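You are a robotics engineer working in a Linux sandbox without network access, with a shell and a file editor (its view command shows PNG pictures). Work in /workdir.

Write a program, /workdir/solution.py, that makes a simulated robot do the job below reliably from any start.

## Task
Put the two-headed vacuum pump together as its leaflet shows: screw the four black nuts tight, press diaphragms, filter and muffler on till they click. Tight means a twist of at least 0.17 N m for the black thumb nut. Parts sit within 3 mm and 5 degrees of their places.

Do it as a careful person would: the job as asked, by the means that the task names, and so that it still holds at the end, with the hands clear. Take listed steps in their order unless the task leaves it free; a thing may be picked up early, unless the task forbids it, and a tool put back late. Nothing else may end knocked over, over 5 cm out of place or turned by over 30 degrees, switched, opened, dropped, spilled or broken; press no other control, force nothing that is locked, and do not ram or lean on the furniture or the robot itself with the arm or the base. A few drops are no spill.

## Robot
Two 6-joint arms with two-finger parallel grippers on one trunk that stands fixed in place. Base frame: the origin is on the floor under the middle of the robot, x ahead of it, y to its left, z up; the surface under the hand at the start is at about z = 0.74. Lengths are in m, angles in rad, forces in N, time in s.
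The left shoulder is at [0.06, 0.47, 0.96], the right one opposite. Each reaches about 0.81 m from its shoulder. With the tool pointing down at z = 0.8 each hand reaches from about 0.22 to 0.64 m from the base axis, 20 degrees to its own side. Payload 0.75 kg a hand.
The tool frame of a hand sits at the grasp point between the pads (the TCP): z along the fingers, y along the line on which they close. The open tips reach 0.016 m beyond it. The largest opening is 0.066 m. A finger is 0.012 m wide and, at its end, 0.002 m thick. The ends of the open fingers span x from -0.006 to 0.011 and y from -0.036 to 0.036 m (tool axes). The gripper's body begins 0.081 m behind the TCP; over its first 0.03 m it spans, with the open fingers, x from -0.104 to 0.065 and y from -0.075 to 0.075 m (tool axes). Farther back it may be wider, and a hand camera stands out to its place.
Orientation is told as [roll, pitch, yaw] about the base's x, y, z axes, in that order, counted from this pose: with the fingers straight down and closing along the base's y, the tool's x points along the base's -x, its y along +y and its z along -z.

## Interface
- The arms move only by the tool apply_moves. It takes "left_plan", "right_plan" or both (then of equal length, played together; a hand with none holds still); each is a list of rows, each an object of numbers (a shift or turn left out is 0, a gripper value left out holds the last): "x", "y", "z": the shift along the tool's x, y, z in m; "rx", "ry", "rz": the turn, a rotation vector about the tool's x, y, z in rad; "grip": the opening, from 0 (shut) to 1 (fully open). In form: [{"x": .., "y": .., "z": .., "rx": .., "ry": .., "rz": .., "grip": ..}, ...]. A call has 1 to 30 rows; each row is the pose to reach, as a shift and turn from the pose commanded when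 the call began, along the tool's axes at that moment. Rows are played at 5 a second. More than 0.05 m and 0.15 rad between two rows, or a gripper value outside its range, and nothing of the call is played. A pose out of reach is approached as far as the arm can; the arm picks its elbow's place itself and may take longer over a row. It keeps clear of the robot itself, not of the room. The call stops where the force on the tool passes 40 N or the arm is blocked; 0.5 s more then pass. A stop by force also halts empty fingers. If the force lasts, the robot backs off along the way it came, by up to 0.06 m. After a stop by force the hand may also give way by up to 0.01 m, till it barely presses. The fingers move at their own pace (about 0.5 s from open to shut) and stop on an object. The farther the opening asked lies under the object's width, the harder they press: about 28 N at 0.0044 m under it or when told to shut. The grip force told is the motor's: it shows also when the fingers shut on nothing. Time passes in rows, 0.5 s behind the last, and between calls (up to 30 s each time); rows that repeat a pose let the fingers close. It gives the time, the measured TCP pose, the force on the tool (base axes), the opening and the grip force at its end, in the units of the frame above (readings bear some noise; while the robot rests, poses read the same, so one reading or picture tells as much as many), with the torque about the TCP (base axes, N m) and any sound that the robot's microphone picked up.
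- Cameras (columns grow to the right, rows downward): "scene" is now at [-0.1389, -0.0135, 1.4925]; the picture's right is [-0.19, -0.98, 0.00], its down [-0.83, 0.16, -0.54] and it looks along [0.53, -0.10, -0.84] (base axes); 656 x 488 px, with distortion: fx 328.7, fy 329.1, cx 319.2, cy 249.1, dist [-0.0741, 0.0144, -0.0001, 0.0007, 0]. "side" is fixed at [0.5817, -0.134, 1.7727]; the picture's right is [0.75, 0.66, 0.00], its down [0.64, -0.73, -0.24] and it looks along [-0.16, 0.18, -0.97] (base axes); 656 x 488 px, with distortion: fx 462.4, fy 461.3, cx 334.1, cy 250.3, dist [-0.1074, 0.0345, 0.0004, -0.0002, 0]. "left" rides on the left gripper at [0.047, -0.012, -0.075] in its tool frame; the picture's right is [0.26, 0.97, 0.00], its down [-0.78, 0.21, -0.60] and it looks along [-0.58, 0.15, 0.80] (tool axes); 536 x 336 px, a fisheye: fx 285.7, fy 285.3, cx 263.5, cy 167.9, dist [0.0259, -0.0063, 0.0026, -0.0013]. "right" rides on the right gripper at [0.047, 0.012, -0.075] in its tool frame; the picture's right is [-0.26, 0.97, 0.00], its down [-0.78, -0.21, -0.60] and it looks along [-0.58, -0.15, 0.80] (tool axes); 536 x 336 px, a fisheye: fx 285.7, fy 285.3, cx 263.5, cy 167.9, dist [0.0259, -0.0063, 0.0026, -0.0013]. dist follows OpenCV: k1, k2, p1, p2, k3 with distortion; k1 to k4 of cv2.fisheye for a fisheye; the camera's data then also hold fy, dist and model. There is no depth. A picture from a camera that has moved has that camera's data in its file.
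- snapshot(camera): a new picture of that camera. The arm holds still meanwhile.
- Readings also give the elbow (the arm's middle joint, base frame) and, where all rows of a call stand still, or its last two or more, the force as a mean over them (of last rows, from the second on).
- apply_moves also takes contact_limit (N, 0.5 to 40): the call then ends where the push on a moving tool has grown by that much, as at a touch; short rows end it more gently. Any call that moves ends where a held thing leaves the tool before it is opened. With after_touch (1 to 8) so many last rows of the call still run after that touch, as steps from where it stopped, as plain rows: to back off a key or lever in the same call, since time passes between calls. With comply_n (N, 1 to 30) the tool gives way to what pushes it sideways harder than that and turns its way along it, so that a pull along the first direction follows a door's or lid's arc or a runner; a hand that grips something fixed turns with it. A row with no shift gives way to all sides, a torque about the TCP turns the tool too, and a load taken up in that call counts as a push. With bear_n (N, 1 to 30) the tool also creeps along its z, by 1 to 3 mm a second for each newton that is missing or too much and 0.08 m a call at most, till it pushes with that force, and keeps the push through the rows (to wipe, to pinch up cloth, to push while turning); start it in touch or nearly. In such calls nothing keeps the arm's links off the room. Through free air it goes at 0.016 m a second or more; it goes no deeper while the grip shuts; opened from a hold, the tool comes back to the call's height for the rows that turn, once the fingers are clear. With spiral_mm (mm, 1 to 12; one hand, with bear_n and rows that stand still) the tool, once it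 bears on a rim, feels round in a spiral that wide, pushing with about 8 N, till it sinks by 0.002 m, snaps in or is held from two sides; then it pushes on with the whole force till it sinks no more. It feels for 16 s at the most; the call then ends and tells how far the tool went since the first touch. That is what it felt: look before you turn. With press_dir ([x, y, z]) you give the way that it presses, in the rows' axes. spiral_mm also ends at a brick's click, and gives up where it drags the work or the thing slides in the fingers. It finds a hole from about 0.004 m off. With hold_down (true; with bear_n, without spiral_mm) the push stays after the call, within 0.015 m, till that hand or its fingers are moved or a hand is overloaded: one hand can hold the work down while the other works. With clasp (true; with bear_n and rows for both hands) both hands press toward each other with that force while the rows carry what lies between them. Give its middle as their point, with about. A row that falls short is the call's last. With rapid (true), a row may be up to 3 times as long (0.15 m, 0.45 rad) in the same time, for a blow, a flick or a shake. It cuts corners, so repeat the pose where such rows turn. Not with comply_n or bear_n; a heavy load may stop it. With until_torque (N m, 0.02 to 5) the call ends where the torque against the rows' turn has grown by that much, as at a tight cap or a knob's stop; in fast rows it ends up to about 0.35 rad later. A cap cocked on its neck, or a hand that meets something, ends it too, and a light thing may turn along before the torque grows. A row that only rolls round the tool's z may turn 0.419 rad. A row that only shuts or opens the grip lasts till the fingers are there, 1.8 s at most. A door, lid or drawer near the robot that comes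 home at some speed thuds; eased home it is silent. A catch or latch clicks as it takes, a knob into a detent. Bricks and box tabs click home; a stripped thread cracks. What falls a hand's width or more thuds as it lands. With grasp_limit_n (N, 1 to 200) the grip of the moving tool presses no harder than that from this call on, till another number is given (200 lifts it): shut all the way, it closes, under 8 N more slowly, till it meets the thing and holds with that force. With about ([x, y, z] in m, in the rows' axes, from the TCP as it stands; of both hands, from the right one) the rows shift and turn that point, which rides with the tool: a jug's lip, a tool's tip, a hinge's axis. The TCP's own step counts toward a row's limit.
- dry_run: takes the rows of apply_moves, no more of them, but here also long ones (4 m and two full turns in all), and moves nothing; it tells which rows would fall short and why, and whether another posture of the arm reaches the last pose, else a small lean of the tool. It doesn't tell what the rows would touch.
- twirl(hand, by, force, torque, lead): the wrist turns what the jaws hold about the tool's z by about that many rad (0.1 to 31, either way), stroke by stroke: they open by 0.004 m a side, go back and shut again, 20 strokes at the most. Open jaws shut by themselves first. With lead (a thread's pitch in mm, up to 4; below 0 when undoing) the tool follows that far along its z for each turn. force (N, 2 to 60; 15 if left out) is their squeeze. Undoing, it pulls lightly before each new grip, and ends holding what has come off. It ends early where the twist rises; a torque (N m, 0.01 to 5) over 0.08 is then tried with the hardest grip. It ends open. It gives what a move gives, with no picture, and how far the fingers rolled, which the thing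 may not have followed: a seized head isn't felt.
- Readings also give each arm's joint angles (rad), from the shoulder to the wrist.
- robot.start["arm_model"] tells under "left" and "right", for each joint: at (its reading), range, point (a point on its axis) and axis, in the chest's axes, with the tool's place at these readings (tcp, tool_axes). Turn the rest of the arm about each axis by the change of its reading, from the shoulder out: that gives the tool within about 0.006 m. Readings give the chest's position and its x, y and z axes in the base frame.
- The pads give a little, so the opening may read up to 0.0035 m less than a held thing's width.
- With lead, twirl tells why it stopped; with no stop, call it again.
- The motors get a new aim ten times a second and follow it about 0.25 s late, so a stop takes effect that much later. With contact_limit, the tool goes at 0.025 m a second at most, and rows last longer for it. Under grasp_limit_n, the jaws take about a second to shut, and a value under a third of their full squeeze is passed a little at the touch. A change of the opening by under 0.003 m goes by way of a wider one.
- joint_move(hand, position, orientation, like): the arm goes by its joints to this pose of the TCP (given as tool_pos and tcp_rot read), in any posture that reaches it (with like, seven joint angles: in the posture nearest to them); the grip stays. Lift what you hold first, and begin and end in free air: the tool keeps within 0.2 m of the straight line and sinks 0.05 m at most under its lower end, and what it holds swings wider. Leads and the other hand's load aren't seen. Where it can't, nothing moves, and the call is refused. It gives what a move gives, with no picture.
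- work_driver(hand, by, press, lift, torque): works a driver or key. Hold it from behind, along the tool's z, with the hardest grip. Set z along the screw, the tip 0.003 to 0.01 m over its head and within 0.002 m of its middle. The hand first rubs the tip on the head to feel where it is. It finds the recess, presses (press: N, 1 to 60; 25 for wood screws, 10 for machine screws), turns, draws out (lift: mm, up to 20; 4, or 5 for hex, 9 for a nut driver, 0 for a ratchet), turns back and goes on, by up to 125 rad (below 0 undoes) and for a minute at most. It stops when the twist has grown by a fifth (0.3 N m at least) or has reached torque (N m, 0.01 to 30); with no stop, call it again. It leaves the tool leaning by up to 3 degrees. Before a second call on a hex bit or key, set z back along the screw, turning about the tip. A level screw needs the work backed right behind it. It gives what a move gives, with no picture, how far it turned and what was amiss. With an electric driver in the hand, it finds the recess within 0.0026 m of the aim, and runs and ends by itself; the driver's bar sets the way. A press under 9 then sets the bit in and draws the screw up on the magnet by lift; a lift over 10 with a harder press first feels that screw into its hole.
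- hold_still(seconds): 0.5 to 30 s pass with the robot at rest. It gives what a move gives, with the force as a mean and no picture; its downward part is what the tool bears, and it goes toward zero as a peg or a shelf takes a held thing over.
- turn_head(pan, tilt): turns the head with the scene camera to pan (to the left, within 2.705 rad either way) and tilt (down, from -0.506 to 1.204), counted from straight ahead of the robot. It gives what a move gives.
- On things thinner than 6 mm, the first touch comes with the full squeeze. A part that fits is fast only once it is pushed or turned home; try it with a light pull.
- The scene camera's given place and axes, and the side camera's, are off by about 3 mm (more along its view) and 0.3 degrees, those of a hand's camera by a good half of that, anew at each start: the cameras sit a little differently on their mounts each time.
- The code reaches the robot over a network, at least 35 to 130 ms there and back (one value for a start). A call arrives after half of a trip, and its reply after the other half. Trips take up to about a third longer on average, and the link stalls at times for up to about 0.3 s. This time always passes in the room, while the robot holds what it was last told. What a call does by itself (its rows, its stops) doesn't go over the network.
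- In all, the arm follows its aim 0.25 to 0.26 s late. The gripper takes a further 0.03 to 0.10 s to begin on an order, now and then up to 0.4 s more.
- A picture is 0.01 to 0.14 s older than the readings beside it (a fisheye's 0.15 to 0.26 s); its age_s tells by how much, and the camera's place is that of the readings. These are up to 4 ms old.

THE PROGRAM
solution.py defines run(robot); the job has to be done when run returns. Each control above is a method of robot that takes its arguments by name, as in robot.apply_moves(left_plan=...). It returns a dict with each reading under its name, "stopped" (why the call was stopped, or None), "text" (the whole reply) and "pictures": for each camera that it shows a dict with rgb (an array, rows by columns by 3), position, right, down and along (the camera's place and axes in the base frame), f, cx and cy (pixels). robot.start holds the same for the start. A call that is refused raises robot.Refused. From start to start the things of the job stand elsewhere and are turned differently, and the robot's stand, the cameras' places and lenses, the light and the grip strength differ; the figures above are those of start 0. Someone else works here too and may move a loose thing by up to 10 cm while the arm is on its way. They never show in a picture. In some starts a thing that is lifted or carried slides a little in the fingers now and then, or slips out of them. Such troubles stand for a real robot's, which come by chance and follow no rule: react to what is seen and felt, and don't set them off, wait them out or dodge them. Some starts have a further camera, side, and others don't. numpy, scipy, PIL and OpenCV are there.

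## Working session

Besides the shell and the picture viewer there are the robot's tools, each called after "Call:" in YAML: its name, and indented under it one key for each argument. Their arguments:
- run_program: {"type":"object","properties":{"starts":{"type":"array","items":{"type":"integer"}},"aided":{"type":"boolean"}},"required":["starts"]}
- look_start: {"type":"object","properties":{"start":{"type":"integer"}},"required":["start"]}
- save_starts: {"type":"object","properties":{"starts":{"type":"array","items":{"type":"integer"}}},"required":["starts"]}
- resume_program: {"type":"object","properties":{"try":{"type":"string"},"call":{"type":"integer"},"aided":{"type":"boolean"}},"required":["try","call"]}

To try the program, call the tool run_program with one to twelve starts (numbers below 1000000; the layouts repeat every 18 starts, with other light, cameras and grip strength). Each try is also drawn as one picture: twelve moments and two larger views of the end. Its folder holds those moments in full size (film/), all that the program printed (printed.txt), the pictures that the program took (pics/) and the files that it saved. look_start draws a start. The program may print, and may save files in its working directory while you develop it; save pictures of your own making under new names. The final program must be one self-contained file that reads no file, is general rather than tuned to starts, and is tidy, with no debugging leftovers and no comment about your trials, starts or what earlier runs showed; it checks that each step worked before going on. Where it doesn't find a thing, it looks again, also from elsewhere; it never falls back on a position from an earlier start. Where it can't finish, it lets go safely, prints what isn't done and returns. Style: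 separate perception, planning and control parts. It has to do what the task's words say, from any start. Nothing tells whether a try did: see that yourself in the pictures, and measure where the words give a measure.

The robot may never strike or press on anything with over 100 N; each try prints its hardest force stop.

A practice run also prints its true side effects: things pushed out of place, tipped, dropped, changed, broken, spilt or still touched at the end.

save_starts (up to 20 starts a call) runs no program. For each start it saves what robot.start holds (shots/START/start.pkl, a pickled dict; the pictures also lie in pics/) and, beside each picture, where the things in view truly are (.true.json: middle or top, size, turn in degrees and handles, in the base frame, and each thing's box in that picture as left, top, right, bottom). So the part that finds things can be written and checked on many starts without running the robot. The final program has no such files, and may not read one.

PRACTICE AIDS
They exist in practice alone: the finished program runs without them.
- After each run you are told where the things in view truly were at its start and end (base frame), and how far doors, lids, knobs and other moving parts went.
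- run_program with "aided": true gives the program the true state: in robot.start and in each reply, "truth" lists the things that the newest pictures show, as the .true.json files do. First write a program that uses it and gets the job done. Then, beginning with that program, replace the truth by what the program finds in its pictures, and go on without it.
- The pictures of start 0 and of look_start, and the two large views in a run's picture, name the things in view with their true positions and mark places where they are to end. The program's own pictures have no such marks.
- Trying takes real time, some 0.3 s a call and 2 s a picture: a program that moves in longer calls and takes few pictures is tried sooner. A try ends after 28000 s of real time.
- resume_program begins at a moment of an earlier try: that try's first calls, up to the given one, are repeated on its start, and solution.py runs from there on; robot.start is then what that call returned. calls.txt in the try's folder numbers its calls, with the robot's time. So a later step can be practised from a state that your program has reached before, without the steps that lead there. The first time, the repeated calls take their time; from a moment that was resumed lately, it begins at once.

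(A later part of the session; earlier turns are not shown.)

```bash
cd /workdir; cat src/f_control.py src/g_handling.py
```

```text
# ======================================================================
# Control: one arm
# ======================================================================

FULL_OPENING = 0.066
ROW_TIME = 0.2
STIFFNESS = np.array([90.0, 170.0, 350.0, 20.0, 50.0, 15.0])  # N m per rad that a joint trails its order


def eased(rows):
    """Shares of a move, row by row, with a soft start and end."""
    s = np.arange(1, rows + 1) / rows
    return s * s * (3 - 2 * s)


class Arm:
    """Moves one arm. Its joints stick and sag, so each is told to go farther by the lag that it shows.

    q: the joints as read. order: as last told, of which push is meant to press. adrift: that order is uncertain.
    twist: the torque that the hand bears about the upright, the joints' friction included.
    """

    def __init__(self, robot, side):
        self.robot, self.side = robot, side
        self.model = ArmModel(robot.start, side)
        self.tool, self.reading = Body(Pose()), None
        self.trim, self.push, self.burden, self.sounds = np.zeros((2, 6)), np.zeros(6), 0.0, ""
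        self.take_in(robot.start)
        self.first_picture, self.camera = robot.start["pictures"][side], None
        self.mount = self.reading.inv @ camera_pose(self.first_picture)
        self.order, self.adrift = self.q + self.lag(self.q).mean(0), True

    def take_in(self, reply):
        """Updates what is known of the arm from a reply; the tool's position refines the coarser joint readings."""
        value = {name: reply[f"{self.side}_{name}"] for name in
                 ("tool_pos", "tcp_rot", "joint angles", "grip_width", "wrist_torque")}
        reading = Pose(value["tool_pos"], Rotation.from_euler("xyz", value["tcp_rot"]).as_matrix() @ TOOL_DOWN)
        q = np.array(value["joint angles"])[JOINTS]
        pose, jacobian = self.model.forward(q)
        weight = np.repeat([3.0 / MM, 1.0], 3)
        slope = jacobian * weight[:, None]
        self.q = q + np.linalg.solve(slope.T @ slope + np.eye(6), slope.T @ (pose.step_to(reading) * weight))
        if self.reading is not None:
            self.model.fade(span(self.reading, reading))
        self.reading, self.opening, self.stopped = reading, value["grip_width"], reply.get("stopped")
        self.sounds += "".join(line for line in reply.get("text", "").splitlines() if line.startswith("heard"))
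        self.twist = value["wrist_torque"][2]
        self.tool.pose = reading.moved(self.model.offset(self.q)[0])

    def lag(self, q):
        """By how much the order leads each joint as it turns down (first row) and up (second row)."""
        rise = self.model.forward(q)[1][2]
        lever, sag = abs(rise[1]), rise * self.burden / STIFFNESS
        return self.trim + sag + 1e-3 * np.array([[-2.0, -17 - 54 * lever, -14.0, -2.0, -3.0, -2.0],
                                                  [2.3, 5 - 17 * lever, -1.0, 2.5, 2.0, 2.0]])

    def play(self, orders, opening=None, **options):
        """Sends joint orders as tool moves, with one opening for all or one each. Returns whether all were played."""
        rows, grips = [self.order], [None]
        longest = 3.0 if options.get("rapid") else 1.0
        for order, grip in zip(orders, np.broadcast_to(opening, len(orders))):
            step = self.model.forward(rows[-1])[0].step_to(self.model.forward(order)[0])
            count = int(max(np.linalg.norm(step[:3]) / 0.045, np.linalg.norm(step[3:]) / 0.13) / longest) + 1
            rows += list(np.linspace(rows[-1], order, count + 1)[1:])
            grips += [grip] * count
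        poses = [self.model.forward(q)[0] for q in rows]
        for first in range(0, len(rows) - 1, 30):
            plan = []
            for pose, grip in zip(poses[first + 1:first + 31], grips[first + 1:]):
                local = poses[first].inv @ pose
                plan.append(dict(zip(("x", "y", "z", "rx", "ry", "rz"), np.r_[local.p, turn_vector(local.R)].tolist())))
                if grip is not None:
                    plan[-1]["grip"] = float(np.clip(grip / FULL_OPENING, 0, 1))
            try:
                self.take_in(self.robot.apply_moves(**{self.side + "_plan": plan}, **options))
            except self.robot.Refused as refusal:
                raise Trouble(f"a move was refused ({refusal})") from refusal
            self.order = rows[first + len(plan)]
            if self.stopped or np.abs(self.order - self.q).max() > 0.3:
                self.order, self.push, self.adrift = self.q + np.clip(0, *self.lag(self.q)), np.zeros(6), True
                return False
        return True

    def follow(self, path, free=True, lead_in=0, rest=0, push=None, **options):
        """Takes the joints along a path of readings; with push, they are told to go farther by so much.

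        free: nothing is touched, so the miss tells of the lag. lead_in: rows that first take up the joints' slack.
        rest: rows that stand still at the end.
        """
        low, high = self.lag(self.q)
        share = np.clip((self.order - self.push - self.q - low) / (high - low), 0, 1)
        orders, before, push = [], self.q, np.zeros(6) if push is None else push
        if lead_in:
            share = np.clip(share + (path[len(path) // 3] - before + push) / 0.7e-3, 0, 1)
            orders = [before + low + share * (high - low) + self.push] * lead_in
        if np.ndim(push) < 2:
            push = np.linspace(self.push, push, len(path) + 1)[1:]
        for q, self.push in zip(path, push):
            share = np.clip(share + (q - before) / 0.7e-3, 0, 1)
            low, high = self.lag(q)
            orders.append(q + low + share * (high - low) + self.push)
            before = q
        done = self.play(orders + orders[-1:] * rest, **options)
        if done and free and not self.adrift:
            driven = np.array([share == 0, share == 1])
            self.trim += np.clip(path[-1] - self.q, -0.01, 0.01) * (0.11 * driven.any(0) + 0.05 * driven)
        return done

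    def joints_for(self, pose, near=None):
        q = self.model.solve(pose, near)
        if q is None:
            raise Trouble("a pose is out of reach")
        return q

    def glide(self, target, speed=0.08, **options):
        """Moves the tool along a straight line to a true pose."""
        start, goal = self.model.forward(self.q)[0], self.joints_for(target, self.q)
        step = start.step_to(self.model.forward(goal)[0])
        path = [self.q]
        for s in eased(int(span(self.tool.pose, target) / (speed * ROW_TIME)) + 1):
            q = self.model.solve(start.moved(s * step), path[-1], true=False)
            path.append(self.q + s * (goal - self.q) if q is None else q)
        return self.follow(path[1:], **options)

    def withdraw(self, distance, speed, **options):
        """Draws the hand up and back."""
        self.glide(self.model.drawn_in(backed_off(self.tool.pose, distance)), speed, free=False, **options)

    def trace(self, poses, **options):
        """Moves the tool through these true poses, one a row."""
        path = [self.q]
        for pose in poses:
            path.append(self.joints_for(pose, path[-1]))
        return self.follow(path[1:], **options)

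    def swing(self, target, **options):
        """Moves by the joints, through free air."""
        goal = self.joints_for(target)
        rows = max(np.linalg.norm(target.p - self.tool.pose.p) / 0.028, np.abs(goal - self.q).max() / 0.14)
        done = self.follow([self.q + s * (goal - self.q) for s in eased(int(rows) + 2)], free=False, **options)
        return done and self.arrive(target)

    def fly(self, target, speed, **options):
        """Moves along a straight line, through free air."""
        return self.glide(target, speed, **options) and self.arrive(target)

    def arrive(self, target):
        """Ends a move through free air. A hand that is far off has lost track of its orders, and is anchored anew."""
        if self.adrift or np.linalg.norm(self.tool.pose.p - target.p) > 7 * MM:
            self.anchor(self.joints_for(target))
        return np.linalg.norm(self.tool.pose.p - target.p) < 0.03

    def anchor(self, q):
        """Gives the arm an absolute order, so that it is known again what the next rows start from."""
        order, self.adrift = q + self.lag(q).mean(0), True
        pose = self.model.forward(order)[0]
        angles = Rotation.from_matrix(pose.R @ TOOL_DOWN).as_euler("xyz")
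        try:
            self.take_in(self.robot.joint_move(hand=self.side, position=pose.p.tolist(), orientation=angles.tolist(),
                                               like=np.insert(order, 2, 0.0).tolist()))
        except self.robot.Refused:
            return
        self.order, self.push, self.adrift = order, np.zeros(6), False

    def jacobian(self, focus):
        """How the tool shifts at the point focus (in its own frame), and how it turns, with each joint."""
        jacobian = self.model.forward(self.q)[1]
        jacobian[:3] += np.cross(jacobian[3:].T, self.tool.pose.R @ focus).T
        return jacobian

    def miss(self, target, focus):
        """The step that would bring the tool to the target, taken at the point focus (in the tool's frame)."""
        return np.r_[target(focus) - self.tool.pose(focus), self.tool.pose.step_to(target)[3:]]

    def settle(self, target, tolerance, focus=PAD, tries=3):
        """Corrects the pose in small steps, by the light joints where they can do it."""
        for _ in range(tries):
            miss = self.miss(target, focus)
            if np.all(np.abs(miss) < tolerance):
                return True
            slope = self.jacobian(focus) / tolerance[:, None]
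            for free in ([0, 3, 4, 5], [0, 1, 3, 4, 5], range(6)):
                step = np.zeros(6)
                step[free] = np.linalg.solve(slope[:, free].T @ slope[:, free] + np.eye(len(free)) / 0.03 ** 2,
                                             slope[:, free].T @ (miss / tolerance))
                if np.abs(miss / tolerance - slope @ step).max() < 0.6:
                    break
            if not self.follow([self.q + step], rest=1):
                break
        return bool(np.all(np.abs(self.miss(target, focus)) < tolerance))

    def yielding(self, force):
        """How much farther the joints must be told to go for the fingertips to press with this force."""
        return self.jacobian(PAD)[:3].T @ force / STIFFNESS

    def press(self, force, rows=3):
        """Bears down with this force where the tool stands."""
        self.follow([self.q] * rows, free=False, lead_in=1, rest=1, push=self.yielding(-force * UP))

    def feel_round(self, focus, centre, reach):
        """Keeps the push and rubs the point focus to and fro over a level patch round centre, by the lighter joints."""
        outward = level((0, 0, 0), self.model.heading(self.tool.pose.p))
        rows = np.arange(1, 29)
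        along = np.sin(rows * np.pi / 2) * np.minimum(1, np.minimum(rows, 29 - rows) / 3)
        across = 1.5 * np.sin(rows * np.pi / 14)
        light = np.linalg.pinv(self.jacobian(focus)[:3] * [1, 0, 1, 0.5, 1, 0]) * np.array([[1, 0, 1, 0.5, 1, 0]]).T
        patch = outward(reach * np.column_stack([along, across, 0 * rows])) + (centre - self.tool.pose(focus)) * LEVEL
        self.follow(self.q + patch @ light.T, free=False, rest=1, push=self.push)

    @property
    def clicked(self):
        """Whether a catch was heard to take, and not to let go since."""
        return self.sounds.rfind("snap") > self.sounds.rfind("pop")

    @property
    def empty(self):
        """Whether fingers that were told to shut have lost what they held."""
        return self.opening < 4 * MM or "left the tool" in (self.stopped or "")

    def grip(self, opening, **options):
        self.play([self.order], opening, **options)

    def view(self):
        """A new picture from the hand. The first one, taken with open fingers, also tells how the camera sits."""
        picture = self.robot.snapshot(camera=self.side)["pictures"][self.side]
        if self.camera is None:
            self.mount = find_mount([self.first_picture, picture], self.mount, self.opening)
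            self.camera = Camera(picture, self.mount, self.tool)
        fingers = finger_mask(Lens(picture), self.mount, self.opening, picture["rgb"].shape[:2], 4)
        return View(picture, self.camera, fingers)

    def slack(self):
        return np.linalg.cholesky(self.model.offset(self.q)[1])

    def learn(self):
        """Keeps what the last fit has told of the tool's true pose."""
        self.model.learn(self.q, self.reading.step_to(self.tool.pose), self.tool.spread)


# ======================================================================
# Control: looking, carrying and laying down
# ======================================================================

# By how much the tool may miss a pose: three shifts and three turns.
POISED = np.array([2 * MM, 2 * MM, 4 * MM, 0.04, 0.04, 0.04])
ROUGH = np.array([1.5 * MM, 1.5 * MM, 1.5 * MM, 0.03, 0.03, 0.03])
CENTRED = np.array([0.7 * MM, 0.7 * MM, 1.5 * MM, 0.03, 0.03, 0.03])
FINE = np.array([0.6 * MM, 0.6 * MM, 2.0 * MM, 0.025, 0.025, 0.01])

HEAD_PLAY = np.array([10 * MM] * 3 + [0.015] * 3)

# Steps from which a poorly seen part is sought anew: one in the fingers, one on the drive, one on the mat.
SLIDES = np.outer([0, -3, -6, -9, -12, -16, 3], np.eye(6)[2]) * MM
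LIFTS = np.outer([0, 3, 6, 10, 15, 20], np.eye(6)[2]) * MM
NUDGES = np.vstack([np.outer([0, 4, -4, 9, -9, 15, -15], np.eye(6)[0]), np.outer([4, -4, 8, -8], np.eye(6)[1])]) * MM


class Handler:
    """Looks, gets about, and takes parts up and puts them down, with one arm at a time."""

    def __init__(self, robot):
        self.robot, self.bench = robot, Bench()
        self.arms = [Arm(robot, side) for side in ("left", "right")]
        self.models = [arm.model for arm in self.arms]
        self.busy, self.scene = None, None

    def look(self, arm, searches=NARROW, sweep=0.0, at=None):
        """Takes a picture from the hand and updates all that it shows; the part at is sought more widely."""
        view = arm.view()
        if sweep:
            sweep_aim(view, self.bench.items, arm.tool, sweep)
        self.bench.track(view, arm.tool, arm.slack(), searches)
        arm.learn()
        if self.bench.astray:
            self.bench.seek_drive(view, 0.03, 0.15)
        if at and at.support < 0.7:
            nudges = NUDGES @ np.kron(np.eye(2), at.place.R.T)
            refit(view, self.bench.items, at, SLIDES if at.parent is arm.tool else LIFTS if at.parent else nudges)
        self.bench.review(view)
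        return view

    def overlook(self):
        """Looks over the whole bench from the head, with both arms out of the way."""
        self.use(None)
        picture = self.robot.snapshot(camera="scene")["pictures"]["scene"]
        self.scene = self.scene or Camera(picture, camera_pose(picture))
        view = View(picture, self.scene)
        if self.bench.drive:
            self.bench.track(view, self.scene, np.diag(HEAD_PLAY), NARROW)
            if self.bench.astray:
                self.bench.seek_drive(view, 0.1, 0.4)
        self.bench.review(view)
        self.bench.map_ground(view)

    def get_ready(self):
        """Clears the head's view, finds the parts and learns both hands' true places."""
        for arm in self.arms:
            self.park(arm)
        for pan, tilt in ((0.0, 0.85), (0.2, 0.95), (-0.2, 0.75)):
            self.robot.turn_head(pan=pan, tilt=tilt)
            self.robot.hold_still(seconds=0.5)
            self.scene = None
            self.overlook()
            if self.bench.drive:
                break
        else:
            raise Trouble("the pump drive is not to be seen")
        for arm in reversed(self.arms):
            self.calibrate(arm)

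    def calibrate(self, arm):
        """Looks at the drive from three sides, which tells how far the hand lies from where it is read."""
        self.use(arm)
        centre = self.bench.drive.pose.p
        for back, height, swing, tilt, sweep in ((0.17, 0.2, 0.0, 0.1, 0.12), (0.11, 0.16, -0.5, 0.4, 0.04),
                                                 (0.11, 0.16, 0.5, 0.4, 0.04)):
            heading = arm.model.heading(centre) + swing
            self.travel(arm, leaning(level(centre, heading)([-back, 0, height]), heading, tilt))
            self.look(arm, WIDE, sweep)

    def find(self, kind):
        """The loose parts of this kind; where none is known, looks again from the head and from both hands."""
        if not self.bench.loose([kind]):
            self.overlook()
        for arm, side in zip(self.arms, (1, -1)):
            for x, y, heading, tilt in ((0.45, 0.2, -0.3, 0.1), (0.3, 0.12, -0.5, -0.1), (0.5, 0.18, -1.0, 0.5)):
                if not self.bench.loose([kind]):
                    self.use(arm)
                    self.travel(arm, leaning([x, side * y, TABLE + 0.2], side * heading, tilt))
                    self.look(arm, WIDE)
        return self.bench.loose([kind])

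    def load(self, arm):
        return next((item for item in self.bench.items if item.parent is arm.tool), None)

    def travel(self, arm, target, opening=None):
        """Up, across and down to a pose."""
        load = self.load(arm)
        rise, over = plan_route(arm.model, arm.tool.pose, target, max(arm.opening, opening or 0), load,
                                self.bench.others(load))
        direct = span(over, target) <= 3 * MM
        if not ((span(arm.tool.pose, rise) <= 3 * MM or arm.fly(rise, 0.12, free=False))
                and arm.swing(over, opening=opening, rest=int(direct)) and (direct or arm.fly(target, 0.1, rest=1))):
            self.check_grip(arm)
            raise Trouble("the hand was stopped on its way")

    def park(self, arm):
        if arm.tool.pose.p[2] < TABLE + 0.16:
            arm.withdraw(TABLE + 0.17 - arm.tool.pose.p[2], 0.12)
        arm.swing(Pose([0.3, np.sign(arm.model.shoulder[1]) * 0.34, TABLE + 0.26], TOOL_DOWN), opening=FULL_OPENING)

    def use(self, arm):
        """Makes way for this arm, or for none."""
        if self.busy not in (arm, None):
            self.park(self.busy)
        self.busy = arm

    def arm_for(self, plan):
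        self.use(self.arms[self.models.index(plan.model)])
        return self.busy

    def check_place(self, arm, item, expected, searches=NARROW):
        """Looks whether a part is still where the hand is going for it."""
        like = Likeness(self.look(arm, searches, at=item), item, self.bench.items)
        belied = (item.edges > 20 and item.support < 0.35) or (like.seen > 0.4 and like.inside < 0.5)
        if belied and item in self.bench.loose():
            self.bench.items.remove(item)
        if item not in self.bench.items or span(expected, item.place) > 0.02:
            raise Trouble(f"the {item.kind.name} is no longer where it was")

    def close_in(self, arm, item, grip, opening):
        """Brings the open fingers round a part."""
        expected = item.place
        self.travel(arm, arm.model.drawn_in(backed_off(expected @ grip, 0.04)), opening)
        self.check_place(arm, item, expected, WIDE)
        arm.glide(backed_off(item.place @ grip, 0.014), 0.05, rest=1)
        self.check_place(arm, item, expected)
        arm.settle(backed_off(item.place @ grip, 0.014), POISED, tries=2)
        arm.glide((item.place @ grip).shifted(2 * MM * UP), 0.04, lead_in=1)
        arm.settle(item.place @ grip, ROUGH)
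        self.check_place(arm, item, expected)
        arm.settle(item.place @ grip, CENTRED, tries=2)

    def take(self, arm, plan):
        """Grips a part, and checks its width between the pads."""
        item = plan.item
        self.close_in(arm, item, plan.grip, plan.hold.opening)
        arm.grip(0.0)
        if abs(arm.opening + MM - plan.hold.width) > 3.5 * MM:
            raise Trouble(f"the fingers did not close on the {item.kind.name}")
        item.attach(arm.tool, HELD)
        arm.burden = item.kind.weight
        item.pose = item.pose.shifted([0, -item.pose(plan.hold.at)[1], 0])

    def check_grip(self, arm):
        load = self.load(arm)
        if load and arm.empty:
            self.bench.items.remove(load)
            arm.burden = 0.0
            raise Trouble(f"the {load.kind.name} slipped out of the fingers")

    def check_load(self, arm, plan, searches=NARROW):
        """Looks whether the part is still in the fingers, and how it sits there."""
        self.check_grip(arm)
        self.look(arm, searches, at=plan.item)

    def let_go(self, arm, plan, parent, play, push=0.0):
        arm.burden = 0.0
        arm.press(push, 2)
        arm.grip(plan.hold.opening)
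        plan.item.attach(parent, play)

    def back_off(self, arm, item):
        arm.withdraw(0.04, 0.07, lead_in=1, rest=1)
        return self.look(arm, at=item)

    def lay_down(self, arm, plan, goal):
        """Sets the held part on the mat and draws the hand back."""
        item = plan.item
        self.travel(arm, goal.shifted(0.015 * UP) @ item.pose.inv)
        self.check_load(arm, plan, WIDE)
        arm.glide(goal.shifted(-2 * MM * UP) @ item.pose.inv, 0.04, free=False, lead_in=1, rest=1)
        if goal is not plan.origin and item.place.p[2] > TABLE + 9 * MM:
            raise Trouble(f"something lies where the {item.kind.name} was to go")
        self.let_go(arm, plan, None, LYING)
        item.pose = level([*item.pose.p[:2], TABLE], item.pose.yaw)
        self.back_off(arm, item)

    def rake(self, arm, plan):
        """Draws a part along with the far elbow of the held pipe, and lays the pipe back."""
        pipe, part, expected = plan.item, plan.part, plan.part.place

        def tool_at(shift):
            return plan.goal.shifted(part.place.p - expected.p + shift) @ pipe.pose.inv

        self.travel(arm, tool_at(HOVER * UP))
        self.check_load(arm, plan)
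        self.check_place(arm, part, expected, WIDE)
        arm.settle(tool_at(HOVER * UP), POISED, pipe.pose(plan.hook))
        arm.glide(tool_at(0.0), 0.03, lead_in=1)
        arm.settle(tool_at(0.0), ROUGH, pipe.pose(plan.hook))
        end = tool_at(plan.pull)
        self.bench.items.remove(part)
        arm.glide(end, 0.03, free=False, lead_in=1)
        arm.glide(end.shifted(0.03 * UP - 0.005 * unit(plan.pull)), 0.05, lead_in=1, rest=1)
        self.check_load(arm, plan)
        self.lay_down(arm, plan, plan.origin)

    def shift_drive(self, arm, plan):
        """Slides the drive over the mat."""
        drive = plan.item
        self.take(arm, plan)
        for _ in range(3):
            left = (plan.goal.p - drive.place.p) * LEVEL
            if np.linalg.norm(left) > 4 * MM:
                arm.glide(arm.tool.pose.shifted(left), 0.03, free=False, lead_in=1, rest=1,
                          push=arm.yielding(8 * unit(left)))
        self.let_go(arm, plan, None, GUESSED)
        drive.pose = level([*drive.pose.p[:2], TABLE], drive.pose.yaw)
        self.back_off(arm, drive)
        drive.play = STANDING

    def free_hand(self, plan):
        """After a step that failed: puts back what the hand holds, and draws it away."""
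        arm = self.busy
        for _ in range(3):
            try:
                if self.load(arm):
                    return self.lay_down(arm, plan, plan.origin)
                arm.grip(max(arm.opening, plan.hold.opening))
                return self.back_off(arm, None)
            except Trouble as trouble:
                print(f"While letting go: {trouble}.")
        raise Trouble("the hand cannot be freed")
```

```bash
cd /workdir; cat src/h_job.py src/c_parts.py
```

```text
# ======================================================================
# Control: the job
# ======================================================================

LIGHT_GRIP, OPEN_GRIP = 22 * MM, NUT.holds[0].opening
CLICK_FORCES = (4, 8, 13, 18)


class Turner:
    """A hand at work on one nut. heading is where it stands in its swing."""

    def __init__(self, arm, nut, strokes):
        self.arm, self.nut, self.strokes, self.heading = arm, nut, strokes, strokes.first

    def rows_to(self, heading, pace):
        start, self.heading = self.heading, heading
        return list(start + (heading - start) * eased(int(abs(heading - start) / pace) + 2))

    def stroke(self, first, last, grip, pace):
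        """Swings the open fingers back to the heading first (unless None), shuts them to grip and turns on to last.

        Returns whether the stroke ran to its end.
        """
        back = [] if first is None else [self.heading] + self.rows_to(first, 0.39)
        shut = [] if first is None else [first] * (1 if grip else 4)
        on = self.rows_to(last, pace)
        poses = [self.strokes.tool_at(self.nut, heading) for heading in back + shut + on]
        push = np.outer([0] * len(back + shut) + [1] * len(on), self.arm.yielding(-1.0 * UP))
        opening = [OPEN_GRIP] * len(back) + [grip] * len(shut + on)
        return self.arm.trace(poses, free=False, rapid=True, opening=opening, push=push)

    def wring(self, grip):
        """One slow stroke in steps, since the twist rises and falls from flat to flat. Returns the twists read."""
        middle, swing = (self.strokes.first + self.strokes.last) / 2, min(self.strokes.width / 2, 0.45)
        twists = []
        for count, heading in enumerate(np.linspace(middle + swing, middle - swing, 7)[1:]):
            if not self.stroke(None if count else middle + swing, heading, grip, 0.08):
                raise Trouble("the hand was stopped in tightening a nut")
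            twists.append(self.arm.twist)
        return twists


class Job(Handler):
    """Fits the parts in the leaflet's order. filled holds the part at each seat, done the seats that are finished."""

    def __init__(self, robot):
        super().__init__(robot)
        self.filled, self.done, self.plan = {}, [], None

    def rise(self, seat):
        """How far the part at this seat stands over its place."""
        return self.filled[seat].pose.p[2] - seat.pose.p[2]

    def enter(self, arm, plan, seat):
        """Brings the held part over what guides it, and lowers it till it is caught there. Returns where it belongs."""
        item, yaw = plan.item, plan.goal.yaw - self.bench.drive.pose.yaw

        def goal():
            return self.bench.drive.pose @ seat.pose @ level((0, 0, 0), yaw)

        def tool_at(height):
            return goal().shifted(height * UP) @ item.pose.inv

        def caught(depth):
            return arm.clicked or item.place.p[2] - goal().p[2] < seat.mouth - depth

        self.travel(arm, tool_at(seat.mouth + HOVER))
        for _ in range(4):
            self.check_load(arm, plan)
            item.play = HELD
            arm.glide(tool_at(seat.mouth + 4 * MM), 0.03, lead_in=1, rest=1)
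            self.check_load(arm, plan, (4, 2))
            if self.bench.astray:
                raise Trouble("the pump drive is no longer where it was")
            arm.settle(tool_at(seat.mouth + 3 * MM), FINE, item.pose.p)
            arm.glide(tool_at(seat.mouth - 2.5 * MM), 0.015, free=False, lead_in=1)
            arm.press(3)
            for reach in (1.5 * MM, 3 * MM):
                if not caught(4 * MM):
                    arm.feel_round(item.pose.p, goal().p, reach)
            if caught(2.5 * MM):
                return goal()
            arm.press(0, 2)
            arm.glide(tool_at(seat.mouth + 9 * MM), 0.04, free=False, lead_in=1, rest=1)
            item.play = JOSTLED
        raise Trouble(f"the {seat.name} does not go on")

    def press_home(self, arm, item, seat, goal):
        """Pushes the held part down its guide: till it rests, or ever harder till it clicks."""
        def home():
            return arm.clicked if seat.way == "clicked" else item.place.p[2] - goal.p[2] < 2 * MM

        for force in CLICK_FORCES if seat.way == "clicked" else (4, 7):
            if not home():
                arm.glide(goal @ item.pose.inv, 0.03, free=False, rest=1, push=arm.yielding(-force * UP))
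        if not home():
            arm.press(6)
            arm.feel_round(item.pose.p, goal.p, 1.5 * MM)

    def mount(self, arm, plan, seat):
        """Puts the held part on at its seat, lets go and looks whether it has stayed. A nut is only set on."""
        item, arm.sounds = plan.item, ""
        goal = self.enter(arm, plan, seat)
        if seat.way == "screwed":
            goal = goal.shifted(THREAD * UP)
        else:
            self.press_home(arm, item, seat, goal)
        self.let_go(arm, plan, self.bench.drive, PLACED, 1.5)
        item.pose = self.bench.drive.pose.inv @ goal
        like = Likeness(self.back_off(arm, item), item, self.bench.items)
        if not arm.clicked and item.support < 0.35 and ("thud" in arm.sounds or like.seen > 0.3 and like.inside < 0.6):
            self.bench.items.remove(item)
            raise Trouble(f"the {seat.name} fell off")
        self.filled[seat] = item

    def fill(self, seat):
        """Gets a part to this seat, in as many carries as it takes."""
        place, failures = self.bench.drive.pose(seat.pose.p * [1, 3, 1]), 0
        for _ in range(12):
            parts = sorted(self.find(seat.kind), key=lambda item: np.linalg.norm(item.place.p - place))
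            plans = (plan_fetch(self.bench, item, seat, self.models, detour=failures >= 2) for item in parts)
            plan = next(filter(None, plans), None)
            if plan is None:
                raise Trouble(f"no {seat.kind.name} is to be had for the {seat.name}")
            try:
                self.carry_out(plan, seat)
                failures = 0
            except Trouble as trouble:
                self.recover(seat, trouble)
                failures = (failures + 1) % 4
            if seat in self.filled:
                return
        raise Trouble(f"the {seat.name} could not be fitted")

    def recover(self, seat, trouble):
        """Frees the hand after a step that failed, and looks for what has been lost."""
        print(f"{seat.name}: {trouble}; trying again.")
        if self.busy:
            self.free_hand(self.plan)
        if self.bench.missing() or self.bench.astray:
            self.overlook()

    def carry_out(self, plan, seat):
        """Does one planned carry."""
        arm, self.plan = self.arm_for(plan), plan
        if plan.item is self.bench.drive:
            return self.shift_drive(arm, plan)
        self.take(arm, plan)
        arm.glide(arm.tool.pose.shifted(0.015 * UP), 0.06, lead_in=1, rest=1)
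        self.check_load(arm, plan)
        if isinstance(plan, Raking):
            self.rake(arm, plan)
        elif plan.is_relay:
            self.lay_down(arm, plan, plan.goal)
        else:
            self.mount(arm, plan, seat)

    def push_on(self, seat, touch):
        """Pushes a part down with the closed fingertips. Returns whether they find it at its seat."""
        item = self.filled[seat]
        plan = plan_push(self.bench, item, touch, self.models)
        if plan is None:
            return False
        arm = self.arm_for(plan)
        arm.sounds = ""

        def tool_at(height):
            return level([*item.place.p[:2], TABLE + seat.pose.p[2] + height], item.place.yaw) @ plan.grip

        def home():
            return arm.clicked if seat.way == "clicked" else arm.tool.pose.p[2] - tool_at(0).p[2] < 1.5 * MM

        self.travel(arm, tool_at(seat.mouth + 0.015), 0.0)
        self.look(arm, at=item)
        arm.glide(tool_at(0), 0.02, free=False, lead_in=1)
        for force in CLICK_FORCES if seat.way == "clicked" else (4, 7):
            if force == 4 or not home():
                arm.press(force)
            if force < 10 and not home():
                arm.feel_round(PAD, tool_at(0)(PAD), 1.5 * MM)
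        seated = home()
        self.back_off(arm, item)
        return seated

    def secure(self, seat):
        """Checks that a part which was laid or pressed on is at its seat, and else pushes it there."""
        item = self.filled[seat]
        seen = item.support > 0.6 and self.rise(seat) < 1.8 * MM and item.pose.lean < 0.04
        if self.busy.clicked if seat.way == "clicked" else seen:
            return
        for _ in range(2):
            if all([self.push_on(seat, touch) for touch in item.kind.touches]):
                return
        raise Trouble(f"the {seat.name} does not sit")

    def reach_nut(self, seat):
        """Brings a hand round the nut at this seat, and feels whether it is there."""
        nut = self.filled[seat]
        strokes = plan_strokes(self.bench, nut, seat, self.models)
        if strokes is None:
            raise Trouble(f"there is no room to turn the {seat.name}")
        arm, nut.play = self.arm_for(strokes), THREADED
        self.close_in(arm, nut, nut.place.inv @ strokes.tool_at(nut, strokes.first), OPEN_GRIP)
        arm.grip(0.0)
        if arm.opening < LIGHT_GRIP / 2 and nut.support < 0.35:
            self.bench.items.remove(self.filled.pop(seat))
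            raise Trouble(f"the {seat.name} is gone")
        return Turner(arm, nut, strokes)

    def spin_down(self, seat):
        """Runs a nut down its thread with a light grip, which may lose it once it is down. Returns the hand at work."""
        turner = self.reach_nut(seat)
        nut = turner.nut
        for count in range(turner.strokes.needed(min(THREAD, self.rise(seat) + MM))):
            if turner.stroke(turner.strokes.first, turner.strokes.last, LIGHT_GRIP, 0.3):
                nut.pose = nut.pose.shifted(-min(turner.strokes.advance, self.rise(seat)) * UP)
                if count % 5 == 0:
                    turner.arm.grip(OPEN_GRIP)
                    self.look(turner.arm)
            else:
                turner.arm.grip(OPEN_GRIP)
                self.back_off(turner.arm, nut)
                turner = self.reach_nut(seat)
                if self.rise(seat) < MM:
                    break
        return turner

    def screw_down(self, seat):
        """Spins a nut down, then turns it with the hardest grip till the fingers slip round it."""
        turner = self.spin_down(seat)
        arm, nut = turner.arm, turner.nut
        idle, peaks = np.median(turner.wring(OPEN_GRIP)), []
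        while len(peaks) < 3 or (len(peaks) < 8 and min(peaks[-2:]) < TIGHT):
            peaks.append(max(turner.wring(0.0)) - idle)
        arm.grip(OPEN_GRIP)
        self.back_off(arm, nut)
        if min(peaks[-2:]) < TIGHT or (nut.support > 0.6 and self.rise(seat) > 1.5 * MM):
            raise Trouble(f"the {seat.name} is not tight")

    def finish(self, seat):
        """Makes fast the part at this seat."""
        make_fast = self.screw_down if seat.way == "screwed" else self.secure
        for _ in range(4):
            if seat not in self.filled:
                self.fill(seat)
            try:
                make_fast(seat)
            except Trouble as trouble:
                self.recover(seat, trouble)
            else:
                self.filled[seat].play = FITTED
                self.done.append(seat)
                return
        raise Trouble(f"the {seat.name} could not be made fast")

    def assemble(self):
        self.get_ready()
        for seat in SEATS:
            self.finish(seat)
        self.use(None)

    def give_up(self):
        """Puts down what is held, as far as that can be done, and clears the hands."""
        for step in (lambda: self.busy and self.free_hand(self.plan), lambda: self.use(None)):
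            try:
                step()
            except (Trouble, self.robot.Refused) as trouble:
                print(f"While letting go: {trouble}.")


def run(robot):
    job = Job(robot)
    try:
        job.assemble()
    except (Trouble, robot.Refused) as trouble:
        print(f"Stopped: {trouble}.")
        job.give_up()
    left = [seat.name for seat in SEATS if seat not in job.done]
    print("Not done: " + ", ".join(left) + "." if left else "The pump is put together.")

# ======================================================================
# The parts of the pump and where they belong (mm; x ahead, y to the left)
# ======================================================================

TABLE = 0.74
BLOCK_Y, STUD_X, NIPPLE_Y = 70.2, 40.0, 16.1
PIPE_ENDS = (NIPPLE_Y - BLOCK_Y, BLOCK_Y - NIPPLE_Y)
BLOCK_TOP, PLATE_TOP, HEAD_TOP, STUD_TOP = 66.0, 76.0, 88.0, 100.0
THREAD, PITCH, TIGHT = 6 * MM, 1 * MM, 0.17


def drive_shape():
    solids = [box((-53.9, 53.9), (-105.2, 105.2), (0, 5.9), "black"), roller((-42.2, 42.2), 36.3, 27.8, "black")]
    for y, label in ((BLOCK_Y, "blue"), (-BLOCK_Y, "red")):
        solids += [box((-49.9, 49.9), (y - 28, y + 28), (5.9, 64.9), "metal"), disc(0, y, 22.9, 64.9, "steel"),
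                   box((-50.0, -49.9), (y - 23.2, y + 23.2), (14.4, 50.9), label), disc(0, y, 3.9, 67.7, "steel")]
        solids += [post(x, y, 2.9, (64.9, 98.4), "steel") for x in (-STUD_X, STUD_X)]
    return Shape(solids)


def plate_shape():
    return Shape([box((-50.1, 50.1), (-28.1, 28.1), (0, 9.6), "white"), disc(0, 0, 9.5, 9.6, "hole")]
                 + [disc(x, 0, 3.45, 9.6, "hole") for x in (-STUD_X, STUD_X)]
                 + [box((-11.8, 11.8), y, (9.6, 9.7), "orange") for y in ((14.2, 21.8), (-21.8, -14.2))])


def head_shape(paint, y):
    """y is the place of the brass nipple; the steel one stands opposite."""
    return Shape([box((-50, 50), (-28, 28), (0, 11.4), paint), post(0, y, 7.7, (11.4, 14.2), "brass"),
                  post(0, y, 4.8, (14.2, 23.4), "brass"), disc(0, y, 2.8, 25.0, "hole"),
                  post(0, -y, 3.0, (11.4, 19.0), "steel", False), disc(0, -y, 1.75, 19.9, "hole")]
                 + [disc(x, 0, 3.7, 11.4, "hole") for x in (-STUD_X, STUD_X)])


def pipe_shape():
    return Shape([roller(PIPE_ENDS, 17.1, 5.7, "sky")] + [post(0, y, 8.45, (0, 22.4), "grey") for y in PIPE_ENDS]
                 + [disc(0, y, 6.0, 25.6, "grey") for y in PIPE_ENDS])


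def diaphragm_shape():
    return Shape([post(0, 0, 21.9, (0, 3.5), "black"), post(0, 0, 7.85, (3.5, 13.2), "black"),
                  disc(0, 0, 7.85, 13.2, "grey")])


def nut_shape():
    return Shape([post(0, 0, 8.0, (0, 5.3), "black", False), post(0, 0, 11.9, (5.3, 14.4), "black"),
                  disc(0, 0, 3.15, 14.4, "hole")])


def filter_shape():
    return Shape([post(0, 0, 11.8, (0, 11.4), "blue"), post(0, 0, 11.4, (11.4, 35.8), "brass"),
                  post(0, 0, 11.9, (35.8, 38.5), "blue")])


class Hold:
    """A way to grip a part. Lengths are given in mm.

    width: between the pads. play: how much wider the fingers open. tips: how high over the part's underside their
    ends stay. at: the grip's middle, in the part's x and y. headings: those that the hand may have to the part,
    in degrees; their opposites serve as well.
    """

    def __init__(self, width, tips, headings=range(0, 180, 12), at=(0, 0), play=12.0):
        self.width, self.tips, self.at, self.opening = width * MM, tips * MM, np.r_[at, 0] * MM, (width + play) * MM
        self.headings = np.radians(np.r_[headings, np.add(headings, 180)])


class Kind:
    """A sort of part.

    tone, mark: the colour by which it is picked out, and the height of that colour's middle in mm.
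    period: the turn after which it looks the same (0 for a round one).
    holds: the first is the one to fit it with; the others serve to fetch it from a tight place.
    tops: the spots (x, y, z in mm) on which the closed fingertips can push it down. weight is in N.
    """

    def __init__(self, name, shape, count, tone, mark, period, holds=(), tops=(), weight=0.2):
        self.name, self.shape, self.count, self.tone, self.mark = name, shape, count, tone, mark * MM
        self.period, self.holds, self.weight = period, holds, weight
        self.touches = [Hold(0.0, z, at=(x, y), play=0.0) for x, y, z in tops]


ACROSS = Hold(56, 2.0, [0], play=10)
BY_RIM = [Hold(21, 3.0, [0], (0, y), 10) for y in (17.5, -17.5)]
BY_BLOCK = [Hold(56, 53.0, [0], (-36, y), 10) for y in (BLOCK_Y, -BLOCK_Y)]
BY_ELBOW = [Hold(16.9, 8.0, range(66, 115, 12), (0, y)) for y in PIPE_ENDS]
DRIVE = Kind("pump drive", drive_shape(), 1, "red", 32.6, 2 * np.pi, BY_BLOCK, weight=0.0)
DIAPHRAGM = Kind("pump diaphragm", diaphragm_shape(), 2, "dark", 2, 0, [Hold(15.7, 5.0, range(0, 180, 5), play=8)],
                 [(0, 0, 13.5)])
PLATE = Kind("valve plate", plate_shape(), 2, "light", 9, np.pi, [ACROSS] + BY_RIM, [(25, 0, 10), (-25, 0, 10)], 0.8)
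BLUE_HEAD = Kind("blue pump head", head_shape("blue", NIPPLE_Y), 1, "blue", 7, 2 * np.pi,
                 [ACROSS, Hold(9.6, 15.5, at=(0, NIPPLE_Y))], [(25, 0, 12), (-25, 0, 12)], 1.3)
RED_HEAD = Kind("red pump head", head_shape("red", -NIPPLE_Y), 1, "red", 7, 2 * np.pi,
                [ACROSS, Hold(9.6, 15.5, at=(0, -NIPPLE_Y))], [(25, 0, 12), (-25, 0, 12)], 1.3)
NUT = Kind("black thumb nut", nut_shape(), 4, "dark", 9, 0, [Hold(23.5, 3.5, play=10)])
PIPE = Kind("link pipe", pipe_shape(), 1, "sky", 17, np.pi, [Hold(11.4, 10.0, [90])] + BY_ELBOW,
            [(0, y, 26) for y in PIPE_ENDS])
FILTER = Kind("inlet filter", filter_shape(), 1, "blue", 38, 0, [Hold(23.0, 20.0)], [(0, 0, 39)])
MUFFLER = Kind("exhaust muffler", Shape([post(0, 0, 10.1, (0, 29.7), "red")]), 1, "red", 15, 0, [Hold(20.3, 13.0)],
               [(0, 0, 30)])
PARTS = (PLATE, BLUE_HEAD, RED_HEAD, PIPE, DIAPHRAGM, FILTER, MUFFLER, NUT)


class Seat:
    """A part's place on the drive. Lengths are given in mm.

    mouth: the height at which it first meets what guides it. way: whether it is laid, clicked or screwed on.
    """

    def __init__(self, name, kind, at, mouth, way="laid"):
        self.name, self.kind, self.way = name, kind, way
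        self.pose, self.mouth = Pose(np.array(at) * MM), (mouth - at[2]) * MM


SEATS = (Seat("left diaphragm", DIAPHRAGM, (0, BLOCK_Y, 61.5), 68, "clicked"),
         Seat("right diaphragm", DIAPHRAGM, (0, -BLOCK_Y, 61.5), 68, "clicked"),
         Seat("right valve plate", PLATE, (0, -BLOCK_Y, BLOCK_TOP), STUD_TOP),
         Seat("left valve plate", PLATE, (0, BLOCK_Y, BLOCK_TOP), STUD_TOP),
         Seat("red head", RED_HEAD, (0, -BLOCK_Y, PLATE_TOP), STUD_TOP),
         Seat("blue head", BLUE_HEAD, (0, BLOCK_Y, PLATE_TOP), STUD_TOP),
         Seat("far left nut", NUT, (STUD_X, BLOCK_Y, HEAD_TOP), STUD_TOP, "screwed"),
         Seat("near left nut", NUT, (-STUD_X, BLOCK_Y, HEAD_TOP), STUD_TOP, "screwed"),
         Seat("far right nut", NUT, (STUD_X, -BLOCK_Y, HEAD_TOP), STUD_TOP, "screwed"),
         Seat("near right nut", NUT, (-STUD_X, -BLOCK_Y, HEAD_TOP), STUD_TOP, "screwed"),
         Seat("link pipe", PIPE, (0, 0, HEAD_TOP), 96),
         Seat("inlet filter", FILTER, (0, BLOCK_Y + NIPPLE_Y, 90.2), 101, "clicked"),
         Seat("exhaust muffler", MUFFLER, (0, -BLOCK_Y - NIPPLE_Y, 90.2), 101, "clicked"))
```

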